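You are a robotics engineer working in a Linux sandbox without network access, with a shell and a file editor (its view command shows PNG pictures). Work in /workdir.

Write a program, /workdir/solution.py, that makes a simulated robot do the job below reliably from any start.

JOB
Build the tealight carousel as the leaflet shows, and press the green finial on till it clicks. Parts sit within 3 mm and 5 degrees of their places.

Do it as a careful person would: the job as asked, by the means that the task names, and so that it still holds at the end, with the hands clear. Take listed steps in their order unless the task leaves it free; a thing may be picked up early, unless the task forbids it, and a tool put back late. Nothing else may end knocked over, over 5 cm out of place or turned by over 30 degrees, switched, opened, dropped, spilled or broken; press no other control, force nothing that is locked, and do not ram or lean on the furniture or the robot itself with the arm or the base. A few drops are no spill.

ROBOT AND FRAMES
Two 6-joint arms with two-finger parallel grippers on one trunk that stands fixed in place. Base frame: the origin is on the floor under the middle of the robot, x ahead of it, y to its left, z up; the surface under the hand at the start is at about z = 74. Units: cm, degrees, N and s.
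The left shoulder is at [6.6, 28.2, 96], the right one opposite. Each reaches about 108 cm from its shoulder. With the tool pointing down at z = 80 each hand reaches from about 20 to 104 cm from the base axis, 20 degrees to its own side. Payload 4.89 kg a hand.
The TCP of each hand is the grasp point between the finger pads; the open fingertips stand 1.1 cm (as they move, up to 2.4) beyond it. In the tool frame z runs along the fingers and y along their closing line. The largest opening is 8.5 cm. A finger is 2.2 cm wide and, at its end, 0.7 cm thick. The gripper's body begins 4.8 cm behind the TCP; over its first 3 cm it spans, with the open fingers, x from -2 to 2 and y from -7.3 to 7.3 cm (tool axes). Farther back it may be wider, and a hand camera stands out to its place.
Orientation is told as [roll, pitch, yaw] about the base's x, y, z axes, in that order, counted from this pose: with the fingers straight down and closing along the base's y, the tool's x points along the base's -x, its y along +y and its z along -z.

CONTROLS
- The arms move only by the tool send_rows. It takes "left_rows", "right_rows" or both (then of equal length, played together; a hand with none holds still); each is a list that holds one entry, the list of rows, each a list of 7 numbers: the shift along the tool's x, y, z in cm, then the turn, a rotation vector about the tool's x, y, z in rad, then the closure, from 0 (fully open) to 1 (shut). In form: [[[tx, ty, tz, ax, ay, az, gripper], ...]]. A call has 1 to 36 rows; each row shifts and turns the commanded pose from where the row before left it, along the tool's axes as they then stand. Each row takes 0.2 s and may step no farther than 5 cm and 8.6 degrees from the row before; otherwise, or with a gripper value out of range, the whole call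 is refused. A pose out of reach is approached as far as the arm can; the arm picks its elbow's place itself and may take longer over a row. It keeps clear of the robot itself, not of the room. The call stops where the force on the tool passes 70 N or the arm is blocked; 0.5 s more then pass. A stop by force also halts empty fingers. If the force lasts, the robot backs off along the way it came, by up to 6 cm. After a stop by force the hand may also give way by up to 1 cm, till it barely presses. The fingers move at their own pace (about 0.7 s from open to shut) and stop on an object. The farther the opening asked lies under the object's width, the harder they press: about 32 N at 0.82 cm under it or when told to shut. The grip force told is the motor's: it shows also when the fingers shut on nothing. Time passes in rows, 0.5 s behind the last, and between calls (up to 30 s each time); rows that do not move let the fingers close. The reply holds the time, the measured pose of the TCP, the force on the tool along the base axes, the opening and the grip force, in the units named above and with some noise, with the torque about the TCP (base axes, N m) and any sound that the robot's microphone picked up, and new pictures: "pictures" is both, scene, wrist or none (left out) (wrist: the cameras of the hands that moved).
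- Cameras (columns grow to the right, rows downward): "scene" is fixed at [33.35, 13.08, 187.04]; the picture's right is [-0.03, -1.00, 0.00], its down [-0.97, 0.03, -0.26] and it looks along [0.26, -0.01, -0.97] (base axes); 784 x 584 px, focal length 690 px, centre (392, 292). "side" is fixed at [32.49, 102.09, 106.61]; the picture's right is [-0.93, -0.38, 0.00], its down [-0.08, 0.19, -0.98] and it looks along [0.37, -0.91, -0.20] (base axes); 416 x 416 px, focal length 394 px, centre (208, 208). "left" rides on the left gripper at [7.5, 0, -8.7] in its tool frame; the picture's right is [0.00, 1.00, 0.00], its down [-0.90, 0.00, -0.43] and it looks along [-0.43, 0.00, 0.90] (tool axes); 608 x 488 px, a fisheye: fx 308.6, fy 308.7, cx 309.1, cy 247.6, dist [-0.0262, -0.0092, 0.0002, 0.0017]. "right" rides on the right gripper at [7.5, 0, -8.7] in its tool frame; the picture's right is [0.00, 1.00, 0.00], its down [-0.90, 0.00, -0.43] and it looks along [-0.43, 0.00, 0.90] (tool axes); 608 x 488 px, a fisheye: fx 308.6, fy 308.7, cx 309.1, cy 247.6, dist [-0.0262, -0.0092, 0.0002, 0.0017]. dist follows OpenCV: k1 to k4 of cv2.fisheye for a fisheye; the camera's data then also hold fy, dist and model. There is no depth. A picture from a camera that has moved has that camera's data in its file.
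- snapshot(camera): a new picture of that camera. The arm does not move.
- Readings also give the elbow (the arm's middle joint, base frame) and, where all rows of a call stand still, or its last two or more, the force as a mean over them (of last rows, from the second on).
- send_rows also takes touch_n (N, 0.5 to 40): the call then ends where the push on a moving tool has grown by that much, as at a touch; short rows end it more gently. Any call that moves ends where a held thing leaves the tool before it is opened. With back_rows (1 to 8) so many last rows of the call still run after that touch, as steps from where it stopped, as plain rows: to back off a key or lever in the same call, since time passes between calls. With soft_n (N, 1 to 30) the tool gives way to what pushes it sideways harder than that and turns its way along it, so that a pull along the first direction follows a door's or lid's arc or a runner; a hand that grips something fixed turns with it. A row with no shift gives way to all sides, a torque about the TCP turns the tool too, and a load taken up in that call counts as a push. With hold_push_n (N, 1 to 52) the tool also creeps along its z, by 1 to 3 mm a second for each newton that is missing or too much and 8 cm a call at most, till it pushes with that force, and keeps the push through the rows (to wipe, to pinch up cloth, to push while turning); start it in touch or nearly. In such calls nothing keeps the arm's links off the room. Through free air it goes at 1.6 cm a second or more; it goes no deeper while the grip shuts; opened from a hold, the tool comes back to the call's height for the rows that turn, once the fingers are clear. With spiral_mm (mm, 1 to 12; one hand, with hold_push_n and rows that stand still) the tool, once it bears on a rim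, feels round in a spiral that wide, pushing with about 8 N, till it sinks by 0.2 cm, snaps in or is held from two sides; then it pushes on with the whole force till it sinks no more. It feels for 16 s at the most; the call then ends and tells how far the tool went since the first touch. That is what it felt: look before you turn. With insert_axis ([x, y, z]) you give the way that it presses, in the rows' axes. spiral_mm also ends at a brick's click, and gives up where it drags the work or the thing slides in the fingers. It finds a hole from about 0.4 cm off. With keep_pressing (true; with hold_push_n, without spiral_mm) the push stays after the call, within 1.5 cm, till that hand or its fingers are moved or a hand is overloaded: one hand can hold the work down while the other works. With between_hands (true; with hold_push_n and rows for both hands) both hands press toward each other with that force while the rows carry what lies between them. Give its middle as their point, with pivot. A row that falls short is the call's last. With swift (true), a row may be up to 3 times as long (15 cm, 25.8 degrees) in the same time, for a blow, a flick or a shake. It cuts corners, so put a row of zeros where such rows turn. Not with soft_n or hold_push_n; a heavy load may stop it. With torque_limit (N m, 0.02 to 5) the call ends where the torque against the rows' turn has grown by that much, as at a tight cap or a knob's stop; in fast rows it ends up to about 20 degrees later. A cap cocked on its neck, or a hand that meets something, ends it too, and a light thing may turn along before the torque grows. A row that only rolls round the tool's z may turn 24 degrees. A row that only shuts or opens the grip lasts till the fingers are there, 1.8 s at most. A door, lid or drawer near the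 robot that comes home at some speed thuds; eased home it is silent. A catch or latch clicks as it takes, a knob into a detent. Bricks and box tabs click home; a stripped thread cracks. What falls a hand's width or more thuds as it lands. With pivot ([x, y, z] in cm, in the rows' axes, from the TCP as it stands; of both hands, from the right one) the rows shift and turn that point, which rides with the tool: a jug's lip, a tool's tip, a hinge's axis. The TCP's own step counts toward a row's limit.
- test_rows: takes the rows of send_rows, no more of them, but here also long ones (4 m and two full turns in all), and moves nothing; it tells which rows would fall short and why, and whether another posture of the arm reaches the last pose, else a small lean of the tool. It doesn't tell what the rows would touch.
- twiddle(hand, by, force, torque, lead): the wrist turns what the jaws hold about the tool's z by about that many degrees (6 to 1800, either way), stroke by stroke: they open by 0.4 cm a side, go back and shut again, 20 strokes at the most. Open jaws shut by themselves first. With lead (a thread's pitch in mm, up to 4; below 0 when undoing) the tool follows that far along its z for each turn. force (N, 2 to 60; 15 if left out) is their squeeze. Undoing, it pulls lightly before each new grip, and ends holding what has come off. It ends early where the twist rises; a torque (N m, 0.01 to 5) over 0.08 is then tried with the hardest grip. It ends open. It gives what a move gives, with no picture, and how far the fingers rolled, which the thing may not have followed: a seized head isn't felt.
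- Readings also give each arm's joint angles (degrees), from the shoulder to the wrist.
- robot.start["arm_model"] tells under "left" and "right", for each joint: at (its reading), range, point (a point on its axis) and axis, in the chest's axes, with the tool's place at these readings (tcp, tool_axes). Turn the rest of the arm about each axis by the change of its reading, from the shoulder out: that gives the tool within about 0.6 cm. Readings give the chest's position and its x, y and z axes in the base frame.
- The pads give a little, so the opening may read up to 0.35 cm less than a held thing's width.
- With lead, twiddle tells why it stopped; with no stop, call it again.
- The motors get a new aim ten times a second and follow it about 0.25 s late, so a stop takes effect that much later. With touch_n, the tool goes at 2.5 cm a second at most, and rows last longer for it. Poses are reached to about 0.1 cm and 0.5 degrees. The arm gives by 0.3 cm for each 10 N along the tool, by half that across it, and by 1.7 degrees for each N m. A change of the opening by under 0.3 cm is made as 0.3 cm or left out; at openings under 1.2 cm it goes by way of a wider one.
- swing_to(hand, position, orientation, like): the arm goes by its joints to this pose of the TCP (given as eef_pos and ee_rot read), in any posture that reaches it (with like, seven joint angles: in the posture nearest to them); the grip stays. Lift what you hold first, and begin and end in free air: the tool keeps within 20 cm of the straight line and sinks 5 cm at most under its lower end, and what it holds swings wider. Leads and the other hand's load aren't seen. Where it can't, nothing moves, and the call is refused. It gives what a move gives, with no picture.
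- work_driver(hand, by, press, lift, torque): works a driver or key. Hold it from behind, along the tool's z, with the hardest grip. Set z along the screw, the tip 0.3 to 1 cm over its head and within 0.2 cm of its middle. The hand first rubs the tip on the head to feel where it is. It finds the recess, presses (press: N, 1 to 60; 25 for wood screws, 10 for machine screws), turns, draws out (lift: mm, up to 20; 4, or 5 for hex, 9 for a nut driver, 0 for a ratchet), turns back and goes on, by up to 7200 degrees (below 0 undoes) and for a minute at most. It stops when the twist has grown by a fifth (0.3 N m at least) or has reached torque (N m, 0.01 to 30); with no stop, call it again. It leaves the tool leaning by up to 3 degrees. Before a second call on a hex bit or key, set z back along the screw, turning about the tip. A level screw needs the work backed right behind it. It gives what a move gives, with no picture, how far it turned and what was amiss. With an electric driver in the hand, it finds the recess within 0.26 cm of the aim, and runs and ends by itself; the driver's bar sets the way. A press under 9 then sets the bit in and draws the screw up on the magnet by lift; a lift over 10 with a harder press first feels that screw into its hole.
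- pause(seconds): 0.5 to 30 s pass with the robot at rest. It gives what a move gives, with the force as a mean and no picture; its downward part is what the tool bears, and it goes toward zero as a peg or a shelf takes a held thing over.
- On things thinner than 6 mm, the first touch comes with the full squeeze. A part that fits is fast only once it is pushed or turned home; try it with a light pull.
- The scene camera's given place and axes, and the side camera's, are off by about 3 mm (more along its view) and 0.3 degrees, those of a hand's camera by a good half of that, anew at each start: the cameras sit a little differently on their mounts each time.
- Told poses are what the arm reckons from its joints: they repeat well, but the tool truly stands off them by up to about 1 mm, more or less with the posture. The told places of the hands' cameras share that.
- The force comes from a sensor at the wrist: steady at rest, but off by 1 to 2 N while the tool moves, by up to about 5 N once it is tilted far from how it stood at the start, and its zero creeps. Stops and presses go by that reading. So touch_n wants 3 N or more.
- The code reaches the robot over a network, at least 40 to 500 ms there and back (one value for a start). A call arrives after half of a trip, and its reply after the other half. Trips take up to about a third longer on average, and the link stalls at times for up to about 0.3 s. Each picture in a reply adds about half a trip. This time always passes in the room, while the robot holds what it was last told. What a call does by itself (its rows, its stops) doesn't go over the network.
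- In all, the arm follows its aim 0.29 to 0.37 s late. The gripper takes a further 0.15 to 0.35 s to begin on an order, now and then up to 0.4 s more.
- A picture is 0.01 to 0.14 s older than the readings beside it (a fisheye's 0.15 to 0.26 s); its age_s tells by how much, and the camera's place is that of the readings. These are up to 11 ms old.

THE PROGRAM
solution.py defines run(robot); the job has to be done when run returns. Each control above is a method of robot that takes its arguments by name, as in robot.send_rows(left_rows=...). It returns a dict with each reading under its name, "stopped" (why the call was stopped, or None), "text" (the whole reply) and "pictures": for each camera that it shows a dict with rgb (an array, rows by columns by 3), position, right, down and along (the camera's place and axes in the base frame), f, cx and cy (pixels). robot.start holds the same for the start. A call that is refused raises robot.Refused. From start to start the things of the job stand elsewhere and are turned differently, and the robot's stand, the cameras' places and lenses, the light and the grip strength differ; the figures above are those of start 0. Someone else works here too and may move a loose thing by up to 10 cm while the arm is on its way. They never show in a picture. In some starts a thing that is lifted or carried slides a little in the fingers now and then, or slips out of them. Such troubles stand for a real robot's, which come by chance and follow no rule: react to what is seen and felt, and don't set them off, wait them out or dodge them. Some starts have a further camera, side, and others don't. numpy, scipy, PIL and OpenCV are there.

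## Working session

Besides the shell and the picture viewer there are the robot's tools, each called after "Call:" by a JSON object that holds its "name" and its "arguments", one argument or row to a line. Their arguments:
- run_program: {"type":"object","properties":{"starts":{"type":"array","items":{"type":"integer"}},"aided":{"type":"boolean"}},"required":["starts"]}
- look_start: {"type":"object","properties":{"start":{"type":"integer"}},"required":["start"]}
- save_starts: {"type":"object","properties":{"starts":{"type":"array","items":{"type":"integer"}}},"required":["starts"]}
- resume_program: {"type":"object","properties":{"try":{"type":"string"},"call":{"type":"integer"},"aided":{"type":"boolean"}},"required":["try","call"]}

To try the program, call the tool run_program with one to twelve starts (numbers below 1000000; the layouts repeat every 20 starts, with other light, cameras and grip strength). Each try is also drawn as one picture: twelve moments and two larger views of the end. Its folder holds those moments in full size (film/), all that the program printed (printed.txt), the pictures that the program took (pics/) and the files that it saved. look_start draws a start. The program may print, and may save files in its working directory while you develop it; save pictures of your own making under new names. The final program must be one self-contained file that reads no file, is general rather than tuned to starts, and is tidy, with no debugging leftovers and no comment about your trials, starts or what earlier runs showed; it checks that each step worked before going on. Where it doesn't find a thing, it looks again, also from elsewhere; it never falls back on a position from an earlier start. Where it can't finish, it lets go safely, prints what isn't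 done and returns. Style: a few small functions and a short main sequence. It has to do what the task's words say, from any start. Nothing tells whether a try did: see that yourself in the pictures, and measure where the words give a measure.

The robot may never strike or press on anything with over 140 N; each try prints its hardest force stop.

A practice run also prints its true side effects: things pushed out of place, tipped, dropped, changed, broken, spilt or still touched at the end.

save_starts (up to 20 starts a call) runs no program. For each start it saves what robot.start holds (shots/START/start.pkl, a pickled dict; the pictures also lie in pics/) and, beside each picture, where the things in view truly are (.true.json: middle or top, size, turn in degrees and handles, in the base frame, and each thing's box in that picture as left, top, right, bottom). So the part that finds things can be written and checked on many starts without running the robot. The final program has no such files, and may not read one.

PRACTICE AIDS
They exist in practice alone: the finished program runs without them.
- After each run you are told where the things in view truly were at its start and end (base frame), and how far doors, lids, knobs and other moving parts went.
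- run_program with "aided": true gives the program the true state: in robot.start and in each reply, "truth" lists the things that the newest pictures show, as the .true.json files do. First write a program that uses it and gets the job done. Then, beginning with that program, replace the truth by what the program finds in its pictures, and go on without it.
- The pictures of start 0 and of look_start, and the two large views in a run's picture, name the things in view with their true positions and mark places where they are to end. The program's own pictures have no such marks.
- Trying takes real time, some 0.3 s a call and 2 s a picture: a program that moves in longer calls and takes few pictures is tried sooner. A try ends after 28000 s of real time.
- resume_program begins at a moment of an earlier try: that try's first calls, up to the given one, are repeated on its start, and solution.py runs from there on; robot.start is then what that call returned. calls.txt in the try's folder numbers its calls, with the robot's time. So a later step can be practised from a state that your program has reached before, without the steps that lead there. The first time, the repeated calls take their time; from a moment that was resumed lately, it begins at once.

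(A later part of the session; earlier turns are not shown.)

```bash
cd /workdir; ls; wc -l dev/p*.py; cat dev/p1_geometry.py dev/p2_robot.py
```

```text
dev
pics
runs
shots
solution.py
start0
v
  167 dev/p1_geometry.py
   95 dev/p2_robot.py
  136 dev/p3_parts.py
  191 dev/p4_vision.py
   77 dev/p5_find.py
  129 dev/p6_hand.py
  246 dev/p7_plan.py
  240 dev/p8_job.py
 1281 total
"""Builds the tealight carousel: tealights, mast, spindle, hub, vanes and finial, in that order.

The fixed camera finds the parts and the hand cameras measure them. A part that lies on its side is
passed from one hand to the other, so that it can be put in from above. Units: cm, degrees and N.
"""
import functools
import itertools
from collections import namedtuple

import cv2
import numpy as np
from scipy.spatial import ConvexHull, cKDTree
from scipy.spatial.transform import Rotation

X, Y, Z = np.eye(3)
TABLE, WALL = 74.0, 99.0


# ---------------------------------------------------------------- poses (4 x 4 matrices)

def pose(position=(0, 0, 0), axes=np.eye(3)):
    T = np.eye(4)
    T[:3, 3], T[:3, :3] = position, axes
    return T


def shift(x=0.0, y=0.0, z=0.0):
    return pose((x, y, z))


def twist(step):
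    """The pose of a six-vector: a shift, then a rotation vector in rad."""
    return pose(step[:3], cv2.Rodrigues(np.array(step[3:6], float))[0])


def untwist(T):
    return np.r_[T[:3, 3], Rotation.from_matrix(T[:3, :3]).as_rotvec()]


def turn(axis, degrees):
    return twist(np.r_[0, 0, 0, np.radians(degrees) * np.asarray(axis)])


def inv(T):
    return np.linalg.inv(T)


def apply(T, points):
    """The points moved by a pose, or by each pose of a stack."""
    moved = np.asarray(points, float) @ np.swapaxes(T[..., :3, :3], -1, -2)
    return moved + (T[:3, 3] if T.ndim == 2 else T[:, None, :3, 3])


def norm(v):
    return np.linalg.norm(v, axis=-1)


def dot(a, b):
    return np.sum(a * b, -1)


def unit(v):
    return v / (norm(v)[..., None] + 1e-12)


def angle(a, b):
    return np.degrees(np.arccos(np.clip(dot(unit(a), unit(b)), -1, 1)))


def heading(T):
    return np.degrees(np.arctan2(T[1, 0], T[0, 0]))


def wrap(degrees, period=360.0):
    return (degrees + period / 2) % period - period / 2


def aligning(a, b):
    """The least turn that takes direction a to direction b."""
    axis = np.cross(a, b)
    return turn(unit(axis) if norm(axis) > 1e-9 else X, angle(a, b))


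def between(start, end, step, degrees=7.5):
    """Poses along the straight way from start (left out) to end."""
    way = untwist(inv(start) @ end)
    count = int(max(norm(way[:3]) / step, np.degrees(norm(way[3:])) / degrees)) + 1
    return [start @ twist(way * k / count) for k in range(1, count + 1)]


# ---------------------------------------------------------------- shapes

def box(x, y, z):
    return np.array(list(itertools.product(x, y, z)), float)


def circle(radius, z, sides=40):
    a = np.linspace(0, 2 * np.pi, sides, endpoint=False)
    return np.c_[radius * np.cos(a), radius * np.sin(a), np.full(sides, z)]


def lathe(*profile, sides=40):
    return np.vstack([circle(radius, z, sides) for radius, z in profile])


def square(half, z):
    return circle(half * np.sqrt(2), z, 8)[1::2]


def edge_samples(a, b, normal_1, normal_2, pitch):
    """Rows of point, tangent and the two faces' normals, along the edge from a to b."""
    count = max(1, round(norm(b - a) / pitch))
    points = a + np.outer((np.arange(count) + 0.5) / count, b - a)
    return np.hstack([points, np.tile(np.r_[unit(b - a), normal_1, normal_2], (count, 1))])


class Shape:
    """Convex solids, with the rims of holes as level outlines that run anticlockwise seen from outside."""

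    def __init__(self, solids, rims=(), pitch=0.15):
        self.solids, self.rims, self.pitch = [np.asarray(solid, float) for solid in solids], rims, pitch
        self.hulls = [ConvexHull(solid) for solid in self.solids]
        self.planes = [np.unique(hull.equations.round(5), axis=0) for hull in self.hulls]
        self.corners = np.vstack(self.solids)
        self.middle = (self.corners.min(0) + self.corners.max(0)) / 2
        self.radius = norm(self.corners - self.middle).max()

    def edges(self):
        rows = []
        for hull in self.hulls:
            for face, others in enumerate(hull.neighbors):
                for corner, other in enumerate(others):
                    normals = hull.equations[[face, other], :3]
                    if face < other and normals[0] @ normals[1] < 0.99999:
                        ends = hull.points[np.delete(hull.simplices[face], corner)]
                        rows.append(edge_samples(*ends, *normals, self.pitch))
        for rim in self.rims:
            out = unit(np.cross(rim[1] - rim[0], rim[2] - rim[1]))
            for a, b in zip(rim, np.roll(rim, -1, 0)):
                rows.append(edge_samples(a, b, out, np.cross(out, unit(b - a)), self.pitch))
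        return np.vstack(rows).reshape(-1, 4, 3)

    @functools.cache
    def surface(self, pitch):
        """Points all over the surface, about pitch apart."""
        cloud = [self.corners]
        for solid, planes in zip(self.solids, self.planes):
            ticks = [np.linspace(a, b, int((b - a) / pitch) + 2) for a, b in zip(solid.min(0), solid.max(0))]
            points = np.stack(np.meshgrid(*ticks), -1).reshape(-1, 3)
            for _ in range(3):
                height = points @ planes[:, :3].T + planes[:, 3]
                near = np.abs(height.max(1)) < pitch / 2
                points = (points - height.max(1)[:, None] * planes[height.argmax(1), :3])[near]
            cloud.append(points)
        return np.vstack(cloud)

    def hides(self, points, eye, grow=-0.02):
        """Which of the points lie in or behind this shape as seen from eye, all in its own frame."""
        hidden = np.zeros(len(points), bool)
        for planes in self.planes:
            height = points @ planes[:, :3].T + planes[:, 3] - grow
            slope = (eye - points) @ planes[:, :3].T + 1e-12
            crossing = -height / slope
            enter = np.where(slope < 0, crossing, 0).max(1)
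            hidden |= np.maximum(enter, 0) < np.where(slope > 0, crossing, 1).min(1)
        return hidden
from p1_geometry import *


# ---------------------------------------------------------------- the robot's build

SIDES = {"left": 1, "right": -1}
DOWN = pose(axes=np.diag([-1.0, 1.0, -1.0]))
CAMERA = shift(7.5, 0, -8.7) @ turn(Y, -25.47) @ turn(Z, 90)
LIMITS = np.array([(-170, 170), (-95, 112), (14, 160), (-66, 273), (18, 162), (-175, 175)])
UPPER_ARM, FOREARM, OFFSET, WRIST, TOOL = 42.5, 39.2, 13.35, 10.0, 24.2
OPEN = 8.53


def fingertip(gap):
    """How far the fingertips stand beyond the TCP."""
    return np.sqrt(5.7 ** 2 - (gap / 2 - 0.6) ** 2) - 3.29


def pads(gap, tip):
    outline = [(1.07, tip - 3.72), (1.07, tip - 0.4), (0.95, tip - 0.12), (0.67, tip)]
    return [[(a * x, b * (gap / 2 + y), z) for x, z in outline for y in (0, 0.67) for a in (1, -1)] for b in (1, -1)]


@functools.cache
def gripper(gap):
    """The shapes of the fingers, of the body and of the camera, in the tool's frame."""
    h, tip = gap / 2, fingertip(gap)
    backs = [box((-1.07, 1.07), (s * (h + 0.6), s * (h + 1.35)), (tip - 3.8, tip - 0.6)) for s in (1, -1)]
    linkage = [(h + 0.05, tip - 3.75), (h + 1.4, tip - 3.6), (h + 2.9, tip - 4.4), (6.2 + h / 4, -6.3 - 0.65 * h),
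               (4, -9.5), (0.6 + h / 10, -6)]
    body = [[(x, s * y, z) for y, z in linkage for x in (-1.95, 1.95)] for s in (1, -1)]
    body += [box((-2, 2), (-4.2, 4.2), (-7.8, -4.8)), lathe((4, -14.2), (4, -7.8), sides=12),
             box((-5.2, -2.8), (-2, 2), (-12, -8.2))]
    return Shape(pads(gap, tip) + backs), Shape(body), Shape([box((3.5, 9.8), (-1.6, 1.6), (-12.5, -8.1))])


@functools.cache
def open_pads():
    """The edges of the open finger pads that show clearly in the hand's own camera."""
    shape, eye = Shape(pads(8.51, 1.065), pitch=0.05), CAMERA[:3, 3]
    points, _, first, second = shape.edges.transpose(1, 0, 2)
    contour = (dot(eye - points, first) > 0) != (dot(eye - points, second) > 0)
    shape.edges = shape.edges[contour & ((points[:, 2] > 0.06) | (points[:, 0] < -1) & (points[:, 2] > -2.1))]
    return shape


def arm_frame(side, q1):
    """The shoulder's centre, and the level directions along and across the arm's plane."""
    a = np.radians(-side * q1)
    along, across = np.c_[np.cos(a), np.sin(a), 0 * a], np.c_[-np.sin(a), np.cos(a), 0 * a]
    return np.array([6.0, 42.0 * side, 96.0]), along, across


def joints_for(side, tools):
    """The six joint angles for each tool pose, elbow up; NaN where it is out of reach."""
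    tools = np.reshape(tools, (-1, 4, 4))
    axis, tool_x = tools[:, :3, 2], tools[:, :3, 0]
    wrist = tools[:, :3, 3] - TOOL * axis - arm_frame(side, 0.0)[0]
    with np.errstate(invalid="ignore"):
        q1 = -np.degrees(side * np.arctan2(wrist[:, 1], wrist[:, 0]) + np.arcsin(OFFSET / norm(wrist[:, :2])))
        _, along, across = arm_frame(side, q1)
        link = unit(np.cross(axis, across))
        reach, height = dot(wrist - WRIST * link, along), (wrist - WRIST * link)[:, 2]
        q3 = np.arccos((reach ** 2 + height ** 2 - UPPER_ARM ** 2 - FOREARM ** 2) / (2 * UPPER_ARM * FOREARM))
        q2 = np.arctan2(reach, height) - np.arctan2(FOREARM * np.sin(q3), UPPER_ARM + FOREARM * np.cos(q3))
        q4 = q2 + q3 - np.arctan2(-link[:, 2], dot(link, along))
        q5 = np.arccos(-side * dot(axis, across))
        q6 = -side * np.arctan2(dot(np.cross(tool_x, link), axis), -dot(link, tool_x))
    joints = np.c_[q1, np.degrees(np.c_[q2, q3, q4, q5, q6])]
    joints[~np.all((joints > LIMITS[:, 0] + 4) & (joints < LIMITS[:, 1] - 4), 1)] = np.nan
    return joints


def arm_at(side, joints):
    """For each row of joint angles: the tool's pose, and the centres of balls that fill the arm."""
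    joints = np.reshape(joints, (-1, 6))
    shoulder, along, across = arm_frame(side, joints[:, 0])
    q2, q3, q4, q5, q6 = np.radians(joints[:, 1:].T[..., None])
    inward = -side * across
    elbow = shoulder + UPPER_ARM * (along * np.sin(q2) + Z * np.cos(q2))
    forearm = elbow + FOREARM * (along * np.sin(q2 + q3) + Z * np.cos(q2 + q3))
    link = along * np.cos(q2 + q3 - q4) - Z * np.sin(q2 + q3 - q4)
    wrist = forearm + OFFSET * inward + WRIST * link
    axis = inward * np.cos(q5) + np.cross(across, link) * np.sin(q5)
    tool_x = -link * np.cos(q6) + side * np.cross(axis, link) * np.sin(q6)
    tools = np.tile(np.eye(4), (len(joints), 1, 1))
    tools[:, :3] = np.stack([tool_x, np.cross(axis, tool_x), axis, wrist + TOOL * axis], -1)
    limbs = [(shoulder + 13.8 * inward, elbow + 13.8 * inward, 8), (elbow + 15 * inward, elbow - inward, 4),
             (elbow, forearm, 9), (forearm - 2 * inward, forearm + OFFSET * inward, 4),
             (wrist - 12.5 * link, wrist, 4), (wrist - 2.5 * axis, wrist + 8 * axis, 4)]
    balls = [a + (b - a) * share for a, b, count in limbs for share in np.linspace(0, 1, count)]
    return tools, np.stack(balls, 1)


BALL_RADII = np.r_[np.full(12, 7.0), np.full(9, 5.5), np.full(12, 4.8)]
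```

```bash
cd /workdir; cat dev/p3_parts.py
```

```text
from p2_robot import *


# ---------------------------------------------------------------- the parts and how to hold them

Grip = namedtuple("Grip", "tool width cost final")
TILTS = (0, 10, -10, 20, -20, 30, -30, 45, -45)


def pinch(centre, across, toward, width):
    """The tool's pose that puts the middle of the pads' ends at centre, with the fingers pointing toward."""
    return pose(centre - toward * (fingertip(width) - 1.07), np.c_[np.cross(across, toward), across, toward])


def from_above(width, x, floor, flips=(1,), backs=(0,), tilts=TILTS):
    """Grips that a part can be put in with: the pads stay above floor, whatever their tilt."""
    grips = []
    for tilt, flip, back in itertools.product(tilts, flips, backs):
        sin, cos = np.sin(np.radians(tilt)), np.cos(np.radians(tilt))
        centre = np.array([x + back * np.sign(tilt), 0, floor + 0.4 + 0.675 * (abs(sin) + cos)])
        cost = (tilt / 35) ** 2 + back + (tilt < 0) * 0.1 + (flip < 0)
        if back == 0 or abs(tilt) > 25:
            grips.append(Grip(pinch(centre, flip * Y, -sin * X - cos * Z, width), width, cost, True))
    return grips


def fan(width, centre, across, side, tilts, back, cost=0.0):
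    """Grips to pick a part up with and pass it on: from one side, tilted about the closing line."""
    return [Grip(pinch(centre + back * side, flip * across, -apply(turn(across, tilt), side), width), width, cost, False)
            for tilt in tilts for flip in (1, -1)]


def round_grips(width, floor, waist, waist_width, backs=(0, 0.7)):
    passing = [fan(waist_width, waist * Z, Y, X, range(-30, 91, 15), back, back) for back in backs]
    return from_above(width, 0, floor, backs=backs) + sum(passing, [])


def vane_grips():
    grips = from_above(0.78, 1.6, 0.3, flips=(1, -1), tilts=TILTS[:7])
    width, normal = BLADE[:3, 1], BLADE[:3, 2]
    for side in (1, -1):
        for x, back, cost in ((7.5, 1.4, 0.0), (6.2, 1.1, 0.2), (8.8, 1.4, 0.3)):
            grips += fan(0.2, x * X + 0.6 * Z, side * normal, side * width, range(-60, 31, 15), back, cost)
        for back in (0.6, 0.85, 1.1):
            grips += fan(0.8, -1.5 * Z, side * X, side * Y, range(-90, 31, 15), back, 2 * back)
            grips += fan(1.2, 2.1 * X + 0.6 * Z, Z, side * Y, range(-45, 46, 15), back, 2 * back)
    return grips


class Kind:
    """A sort of thing: its shape, the marks on it that show its colour, and the ways it rests and is held.

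    A rest is the direction that is up, with the height of the lowest point if that is off the table.
    """

    def __init__(self, name, colour, shape, rests=(Z,), grips=(), marks=None, yaws=range(0, 360, 10), turned=False):
        self.name, self.colour, self.shape, self.marks = name, colour, shape, marks or shape
        self.grips, self.turned = grips, turned
        self.spins = np.array([turn(Z, yaw) for yaw in range(0, 360 if turned else 1, 15)])
        self.rests = []
        for rest in rests:
            T = aligning(unit(np.array(rest[:3], float)), Z)
            T = shift(*-apply(T, self.marks.middle)[:2], sum(rest[3:]) - apply(T, shape.corners)[:, 2].min()) @ T
            self.rests += [turn(Z, yaw) @ T for yaw in ([0] if turned and abs(T[2, 2]) > 0.99 else yaws)]


def leaflet_drawings():
    """The larger coloured drawings on the slanted card: middle and half axes, across it and up it."""
    ovals = [(16.5, 18.9, 3.6, 2.3), (8.3, 18.3, 3.6, 2.3), (0.2, 17.6, 3.6, 2.3), (-7.9, 17.1, 3.6, 2.3),
             (-16, 20.2, 2, 1.9), (-18.5, 26, 1.2, 1.1), (13.9, 25.6, 1.2, 0.8), (16.3, 3, 3, 1.9),
             (8.3, 3, 2.2, 1.8), (-1.9, 4, 4.2, 2.5), (-14, 6.6, 4.9, 4.8)]
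    return Shape([apply(turn(Y, -60), lathe((1, 0), (1, 0.05), sides=20) * (b, a, 1) + (v, y, 0))
                  for y, v, a, b in ovals], pitch=0.6)


BLADE = shift(z=0.6) @ turn(X, 30)
RINGS = [turn(Z, 45 + 90 * k) @ shift(6.5, 0, 1.8) for k in range(4)]
HOLES = [turn(Z, 60 * k) @ shift(1.825, 0, 2.6) for k in range(6)]

BASE = Kind("base", "brown", Shape(
    [lathe((9.8, 0), (9.8, 1.5), (9.5, 1.8), sides=64), lathe((1.9, 1.8), (1.9, 4))]
    + [apply(ring, lathe((2.22, 0), (2.22, 0.4))) for ring in RINGS],
    [circle(1.23, 4)] + [apply(ring, circle(2.0, 0.4)) for ring in RINGS], pitch=0.3), turned=True)
TEALIGHT = Kind("tealight", "white", Shape([lathe((1.9, 0), (1.9, 1.7))]), (Z, X),
                round_grips(3.8, 0.75, 0.85, 3.8, (0,)), Shape([lathe((1.9, 1.6), (1.9, 1.7))]), turned=True)
MAST = Kind("mast", "green", Shape([lathe((1.1, 0), (1.1, 11.5))], [circle(0.48, 11.5)]), (Z, (*Z, 0.6), X),
            round_grips(2.2, 8.3, 4, 2.2), turned=True)
SPINDLE = Kind("spindle", "brass", Shape([lathe((0.38, 0), (0.38, 1.8), sides=24), lathe((0.9, 1.8), (0.9, 3.2)),
                                          lathe((0.385, 3.2), (0.385, 6.8), (0.26, 7), sides=24)]),
               (Z, X, (1, 0, -0.14)), round_grips(1.8, 2.0, 0.4, 0.76), turned=True)
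HUB = Kind("hub", "red", Shape([lathe((2.9, 0), (2.9, 2.6))],
                               [circle(0.41, 2.6, 16)] + [apply(hole, square(0.41, 0)) for hole in HOLES]),
           (Z, X, -Z), round_grips(5.8, 0.9, 1.3, 5.8, (0,)), turned=True)
VANE = Kind("vane", "wood", Shape(
    [box((-0.4, 3.6), (-0.39, 0.39), (0, 1.2)), np.vstack([square(0.4, 0), square(0.4, -1.74), square(0.24, -2)]),
     apply(BLADE, np.vstack([box([x], (-y, y), (-0.1, 0.1)) for x, y in ((3.3, 0.9), (8.5, 1.9), (9.6, 1.2))]))]),
    ((0.144, 1, 0), (0.144, -1, 0), (0, 0.75, -0.67), (0, 0.22, -1), (-0.2, -0.6, 0.77), (*Z, 0.8)), vane_grips())
FINIAL = Kind("finial", "green", Shape([lathe((0.89, 0), (0.89, 2.67), (0.62, 3.15), (0.39, 3.31), (0.1, 3.4))],
                                       [circle(0.45, 0, 20)[::-1]]), (X, Z), round_grips(1.78, 1.4, -0.1, 1.78), turned=True)
HOLDER = Kind("holder", "grey", Shape([box((-14, 14), (-2.4, 2.4), (0, 2.8))], pitch=0.4), yaws=range(0, 180, 5))
BLOCK = Kind("block", "wood", Shape([box((-5.5, 5.5), (-2.5, 2.5), (0, 2.6))], pitch=0.3), yaws=range(0, 180, 10))
LEAFLET = Kind("leaflet", "brown", Shape([np.vstack([box((0, 19), (-21, 21), [0]), box([15.3], (-21, 21), [26.5])])]),
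               marks=leaflet_drawings(), yaws=range(-45, 46, 3))
CLUTTER = Shape([box((20, WALL), (-90, -46), (TABLE, TABLE + 7))])


SYMMETRY = {BASE: 90, HUB: 60}
STOCK = {BASE: 1, LEAFLET: 1, BLOCK: 1, HOLDER: 1, MAST: 1, HUB: 1, FINIAL: 1, TEALIGHT: 4, VANE: 6, SPINDLE: 1}

# The steps in their order: what a part is put onto, its places there, and how far it goes in.
Step = namedtuple("Step", "host seats depth")
STEPS = {TEALIGHT: Step(BASE, RINGS, 0.4), MAST: Step(BASE, [shift(z=1.8)], 2.2),
         SPINDLE: Step(MAST, [shift(z=9.7)], 1.8), HUB: Step(SPINDLE, [shift(z=3.2)], 3.8),
         VANE: Step(HUB, HOLES, 2.0), FINIAL: Step(HUB, [shift(z=2.6)], 1.2)}


class Thing:
    """One thing in the room. host is the thing that it has been built onto."""

    def __init__(self, kind, T):
        self.kind, self.pose, self.host = kind, T, None

    @property
    def figure(self):
        return self.kind.shape, self.pose

    @property
    def middle(self):
        return apply(self.pose, self.kind.shape.middle)

    def contains(self, points):
        local = apply(inv(self.pose), points)
        return np.any([(local @ planes[:, :3].T + planes[:, 3]).max(1) < -0.3 for planes in self.kind.shape.planes], 0)

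    def stands_on(self, other):
        return self is other or self.host is not None and self.host.stands_on(other)
```

```bash
cd /workdir; cat dev/p4_vision.py dev/p5_find.py
```

```text
from p3_parts import *


# ---------------------------------------------------------------- pictures

HUES = {"wood": (24, 46, 0.2), "brown": (-12, 46, 0.17), "red": (-20, 12, 0.16), "green": (64, 170, 0.14),
        "brass": (34, 62, 0.25)}
Fit = namedtuple("Fit", "score pose")


class View:
    """A picture, its camera's pose, and the shapes of the robot that may screen off a part of it."""

    def __init__(self, picture, camera, screens, hand=None):
        self.lens, self.camera, self.screens, self.hand = picture, camera, screens, hand
        self.image = cv2.GaussianBlur(picture["rgb"].astype(np.float32), (0, 0), 0.6)

    @property
    def eye(self):
        return self.camera[:3, 3]

    def spread(self, off_axis):
        """How far from the picture's centre, in focal lengths, a ray at this angle lands."""
        if "dist" not in self.lens:
            return np.tan(np.minimum(off_axis, 1.4))
        return off_axis * np.polyval([*self.lens["dist"][::-1], 1], off_axis ** 2)

    def project(self, points):
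        local = apply(inv(self.camera), points)
        spread = self.spread(np.arctan2(norm(local[..., :2]), local[..., 2]))
        focal = (self.lens["f"], self.lens.get("fy", self.lens["f"]))
        return unit(local[..., :2]) * spread[..., None] * focal + (self.lens["cx"], self.lens["cy"])

    def hit(self, pixel, point):
        """Where the ray through a pixel comes down to the height of a point."""
        offset, angles = (pixel - np.array([self.lens["cx"], self.lens["cy"]])) / self.lens["f"], np.linspace(0, 1.4, 200)
        off_axis = np.interp(norm(offset), self.spread(angles), angles)
        ray = self.camera[:3, :3] @ np.r_[unit(offset) * np.sin(off_axis), np.cos(off_axis)]
        return self.eye + ray * (point[2] - self.eye[2]) / ray[2]

    def scale(self, point):
        return self.lens["f"] / norm(point - self.eye)

    def contour(self, solid):
        """The pixels round a convex solid, whose straight edges a fisheye bends."""
        rays = apply(aligning(solid.mean(0) - self.eye, Z), solid - self.eye)
        flat = (rays[:, :2] / np.maximum(rays[:, 2:], 0.1)).astype(np.float32)
        rim = solid[cv2.convexHull(flat, returnPoints=False)[:, 0]]
        return self.project(np.linspace(rim, np.roll(rim, -1, 0), 8, endpoint=False, axis=1).reshape(-1, 3))

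    def draw(self, figures, grow=0):
        """A mask of the posed shapes."""
        mask = np.zeros(self.image.shape[:2], np.uint8)
        for shape, T in figures:
            if angle(apply(T, shape.middle) - self.eye, self.camera[:3, 2]) < 100:
                for solid in shape.solids:
                    cv2.fillPoly(mask, [np.clip(self.contour(apply(T, solid)), -3000, 3000).round().astype(np.int32)], 1)
        return cv2.dilate(mask, np.ones((2 * grow + 1,) * 2, np.uint8)) > 0

    def stamp(self, shape, T, zoom, half):
        """A small mask of one posed shape, centred on its middle."""
        mask, centre = np.zeros((2 * half + 1,) * 2, np.uint8), self.project(apply(T, shape.middle))
        pixels = np.round(16 * ((self.project(apply(T, shape.corners)) - centre) * zoom + half)).astype(np.int32)
        for solid in np.split(pixels, np.cumsum([len(solid) for solid in shape.solids[:-1]], dtype=int)):
            cv2.fillConvexPoly(mask, cv2.convexHull(solid), 1, shift=4)
        return mask

    def colours(self):
        """Masks of the colours, taking the table for white."""
        brightness = self.image.max(2)
        plain = (self.image.min(2) > 0.72 * brightness) & (brightness > np.percentile(brightness, 60))
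        white = np.median(self.image[plain], 0) if plain.any() else np.full(3, 180, np.float32)
        hue, saturation, value = cv2.split(cv2.cvtColor(self.image / white, cv2.COLOR_RGB2HSV))
        masks = {name: (wrap(hue) > low) & (wrap(hue) < high) & (saturation > least) & (value > 0.14)
                 for name, (low, high, least) in HUES.items()}
        red = self.image[..., 0]
        around = cv2.resize(cv2.medianBlur(red[::8, ::8].astype(np.uint8), 31), red.shape[::-1])
        around = np.maximum(around, 0.9 * white[0])
        masks["white"] = (red - around > 0.45 * (255 - around)) & (saturation < 0.22)
        gleams = (value > 1.1) & cv2.dilate(masks["brass"].astype(np.uint8), np.ones((7, 7), np.uint8)).astype(bool)
        masks["brass"] |= gleams & masks["white"]
        masks["grey"] = (value < 0.85) & (saturation < 0.25) & (saturation > 0.02) & (np.abs(hue - 230) < 50)
        return masks

    def screened(self):
        return self.draw(self.screens, 2)

    def evidence(self, kind, others):
        """1 where the picture has the kind's colour, -1 where it has not, and between where that tells little."""
        alike = [thing for thing in others if thing.kind.colour == kind.colour or thing.kind is LEAFLET
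                 or kind.colour == "brass" and thing.kind.colour in ("wood", "brown")]
        coloured = self.colours[kind.colour] & ~self.draw([thing.figure for thing in alike], 2)
        doubtful = self.screened | self.draw([thing.figure for thing in others], 2)
        return np.where(coloured, 1, np.where(doubtful, -0.4, -1)).astype(np.float32)

    def shown(self, shape, T, points, others):
        """The indices of those points of a posed shape that the picture shows."""
        pixels = self.project(apply(T, points))
        inside = np.all((pixels > 8) & (pixels < np.array(self.image.shape[1::-1]) - 8), 1)
        if "dist" in self.lens:
            inside &= norm(pixels - (self.lens["cx"], self.lens["cy"])) < 295
        shown = np.flatnonzero(inside & ~shape.hides(points, apply(inv(T), self.eye)))
        screens = self.screens + [thing.figure for thing in others]
        if screens:
            sight = unit(apply(T, shape.middle) - self.eye)
            aside = norm(np.cross([apply(place, screen.middle) - self.eye for screen, place in screens], sight))
            for (screen, place), distance in zip(screens, aside):
                if distance < screen.radius + 1.5 * shape.radius:
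                    back = inv(place)
                    shown = shown[~screen.hides(apply(back @ T, points[shown]), apply(back, self.eye), 0.08)]
        return shown

    def outline(self, shape, T, others):
        """The points on the edges that show, in the shape's frame, with their pixels and normals in the picture."""
        points, _, first, second = shape.edges.transpose(1, 0, 2)
        sight = apply(inv(T), self.eye) - points
        one, two = dot(sight, first) > 0, dot(sight, second) > 0
        edges = shape.edges[(one != two) | one & two & (dot(first, second) < 0.8)]
        edges = edges[self.shown(shape, T, edges[:, 0], others)]
        pixels = self.project(apply(T, edges[:, 0]))
        along = unit(self.project(apply(T, edges[:, 0] + 0.02 * edges[:, 1])) - pixels)
        return edges[:, 0], pixels, along[:, ::-1] * (-1, 1)

    def tint(self, kind, T, others):
        """For each point of a thing that should show, whether it has the right colour."""
        points = kind.marks.surface(kind.marks.radius / 12)
        pixels = self.project(apply(T, points[self.shown(kind.marks, T, points, others)])).round().astype(int)
        return self.colours[kind.colour][pixels[:, 1], pixels[:, 0]]

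    def edge_offsets(self, pixels, normals, reach):
        """How far along each normal the likeliest edge lies, in pixels; NaN where there is none."""
        if not len(pixels):
            return np.zeros(0)
        steps, profile = np.arange(-reach - 1, reach + 1.01, 0.5), 0
        for aside in (-1.5, 0, 1.5):
            grid = (pixels + aside * normals[:, ::-1] * (1, -1))[:, None] + steps[:, None] * normals[:, None]
            profile = profile + cv2.remap(self.image, grid.astype(np.float32), None, cv2.INTER_LINEAR) / 3
        slope, steps = norm(profile[:, 2:] - profile[:, :-2]), steps[2:-2]
        before, here, after = slope[:, :-2], slope[:, 1:-1], slope[:, 2:]
        merit = ((here >= before) & (here >= after) & (here > 6)) * np.sqrt(here) * np.exp(-1.4 * (steps / reach) ** 2)
        offsets = steps + 0.25 * (before - after) / np.minimum(before - 2 * here + after, -1e-6)
        return np.where(merit.max(1) > 0, offsets[np.arange(len(pixels)), merit.argmax(1)], np.nan)


def match(view, evidence, shape, poses, reach=None):
    """How well the posed shape fits the evidence, best first. With a reach, each pose is slid level to its best."""
    middles = apply(np.array(poses), [shape.middle])[:, 0]
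    centre, scale = view.project(middles.mean(0)), view.scale(middles.mean(0))
    zoom = min(1.0, 26 / (shape.radius * scale))
    half = int(1.3 * shape.radius * scale * zoom) + 4
    offsets = np.round((view.project(middles) - centre) * zoom).astype(int)
    slack = int(reach * scale * zoom) if reach else np.abs(offsets).max()
    frame = np.c_[zoom * np.eye(2), half + slack - zoom * centre]
    field = cv2.warpAffine(cv2.GaussianBlur(evidence, (0, 0), 0.4 / zoom), frame, (2 * (half + slack) + 1,) * 2)
    fits = []
    for T, middle, (column, row) in zip(poses, middles, offsets + slack):
        body = view.stamp(shape, T, zoom, half)
        ring = cv2.dilate(body, np.ones((5, 5), np.uint8)) - body
        template = np.float32(0.6 * body / max(body.sum(), 1) - 0.4 * ring / max(ring.sum(), 1))
        if reach:
            _, score, _, spot = cv2.minMaxLoc(cv2.matchTemplate(field, template, cv2.TM_CCORR))
            fits.append(Fit(score, pose(view.hit(centre + (np.array(spot) - slack) / zoom, middle) - middle) @ T))
        else:
            fits.append(Fit(float(np.sum(field[row:row + len(body), column:column + len(body)] * template)), T))
    return sorted(fits, key=lambda fit: -fit.score)


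def refine(views, shape, T, frame, doubt, others=(), reaches=(6, 4, 3, 2, 2)):
    """Moves a shape till its edges lie on those of the pictures; the score is the share of them that do.

    doubt tells how far the pose may be off, along and about the axes of frame.
    """
    def moved(step):
        return frame @ twist(step) @ inv(frame) @ T

    state, prior = np.zeros(6), np.diag(np.r_[doubt[:3], np.radians(doubt[3:])] ** -2.0)
    for reach in reaches:
        slopes, offsets = [], []
        for view in views:
            points, pixels, normals = view.outline(shape, moved(state), others)
            offsets.append(view.edge_offsets(pixels, normals, reach))
            slopes.append(np.stack([dot(view.project(apply(moved(state + nudge), points)) - pixels, normals) / 1e-4
                                    for nudge in 1e-4 * np.eye(6)], 1))
        slopes, offsets, step = np.vstack(slopes), np.nan_to_num(np.concatenate(offsets), nan=99), np.zeros(6)
        for _ in range(8):
            weights = (1 + ((offsets - slopes @ step) / max(0.7, reach / 3)) ** 2) ** -2 * 600 / max(len(offsets), 80)
            step = np.linalg.solve(slopes.T * weights @ slopes + prior, slopes.T * weights @ offsets - prior @ state)
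        state = state + step
    return Fit(np.sum(np.abs(offsets - slopes @ step) < 0.9) / max(len(offsets), 20), moved(state))
from p4_vision import *


# ---------------------------------------------------------------- finding things

WORKTOP = Shape([box((26, WALL - 1), (-48, 64), (TABLE, TABLE + 1))])
FLAT, FREE = (1, 1, 0.04, 0.5, 0.5, 15), (1, 1, 1, 15, 15, 15)


def resting_poses(kind, point):
    return shift(*point[:2], TABLE) @ np.array(kind.rests)


def tumbled_poses(kind, point):
    """Poses with the middle at point, in which a thing may lean on another."""
    leans = [turn(Y, 90 - slope) for slope in range(-90, 91, 15)] if kind.turned else [
        turn(Y, pitch) @ turn(X, roll) for pitch in (-20, 0, 20) for roll in range(0, 360, 30)]
    return [pose(point) @ turn(Z, yaw) @ lean @ pose(-kind.shape.middle) for lean in leans for yaw in range(0, 360, 12)]


def distinct(kind, fits, count):
    """The first so many fits that differ from each other."""
    kept = []
    for fit in fits:
        axes = fit.pose[:3, 2 * kind.turned:3].T
        if len(kept) < count and all(angle(axes, other.pose[:3, 2 * kind.turned:3].T).max() > 25 for other in kept):
            kept.append(fit)
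    return kept


def judge(views, kind, T, frame, doubt, others, reaches=(6, 4, 3, 2, 2)):
    """Refines a pose; the score, up to 1, tells how well its edges and its colour agree with the pictures."""
    fit = refine(views, kind.marks if kind is LEAFLET else kind.shape, T, frame, doubt, others, reaches)
    tints = np.concatenate([view.tint(kind, fit.pose, others) for view in views])
    points = apply(fit.pose, kind.shape.surface(kind.shape.radius / 12))
    buried = sum(other.contains(points).mean() for other in others if fit.pose[2, 2] < 0.98
                 and norm(other.middle - points[0]) < other.kind.shape.radius + 2 * kind.shape.radius)
    return Fit((fit.score + tints.sum() / max(len(tints), 20)) / 2 - 2 * buried, fit.pose)


def identify(views, kind, poses, reach, doubt, others, count=3):
    """The best of the poses: each is slid to its place in the last view, and the likeliest are refined in all."""
    evidence = views[-1].evidence(kind, others)
    guesses = [fit.pose for fit in distinct(kind, match(views[-1], evidence, kind.marks, poses, reach), count)]
    guesses += [T @ turn(Z, yaw) for T in guesses if T[2, 2] > 0.9 for yaw in range(10, SYMMETRY.get(kind, 0), 10)]
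    reaches = (6, 4, 3, 2, 2) if "dist" in views[-1].lens or kind.shape.radius > 12 else (3, 2, 1.5)
    fits = [judge(views, kind, T, pose(apply(T, kind.shape.middle)), doubt, others, reaches) for T in guesses]
    outlines = [match(views[-1], evidence, kind.marks, [fit.pose])[0].score for fit in fits]
    return max((Fit(0.7 * fit.score + 0.3 * outline - 0.08 * (fit.pose[2, 2] < -0.5), fit.pose)
                for fit, outline in zip(fits, outlines)), key=lambda fit: fit.score)


def search(view, kind, count, others):
    """Up to count things of a kind on the worktop, leaving aside what the other things account for."""
    found, untried, known = [], view.draw([(WORKTOP, np.eye(4))]) & ~view.screened, list(others)
    evidence = view.evidence(kind, known)
    while sum(fit.score > 0.75 for fit in found) < count:
        _, labels, stats, centres = cv2.connectedComponentsWithStats(((evidence > 0) & untried).astype(np.uint8))
        if len(stats) < 2:
            break
        blob = 1 + stats[1:, cv2.CC_STAT_AREA].argmax()
        seed = view.hit(centres[blob], Z * (TABLE + min(kind.shape.middle[2], 5)))
        if stats[blob, cv2.CC_STAT_AREA] / view.scale(seed) ** 2 < 0.12 * kind.shape.radius ** 1.5:
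            break
        reach = stats[blob, 2:4].max() / view.scale(seed) / 2 + kind.shape.radius * (1 if kind is LEAFLET else 0.4)
        while reach > 1.5:
            rough = match(view, evidence, kind.marks, resting_poses(kind, seed), min(reach, 40))[0]
            seed, reach = apply(rough.pose, kind.marks.middle), reach / 5
        fit = identify([view], kind, resting_poses(kind, seed), 1.5, FLAT, known) if rough.score > 0.2 else rough
        fresh = fit.score > 0.45 and view.draw([(kind.shape, fit.pose)])[labels == blob].mean() > 0.1
        if fresh:
            found.append(fit)
            known.append(Thing(kind, fit.pose))
            evidence = view.evidence(kind, known)
        untried &= ~view.draw([(kind.shape, fit.pose)], 2) if fresh else labels != blob
    search.log = [round(f.score, 2) for f in found]  # DEBUG
    return [Thing(kind, fit.pose) for fit in sorted(found, key=lambda fit: -fit.score)[:count]]
```

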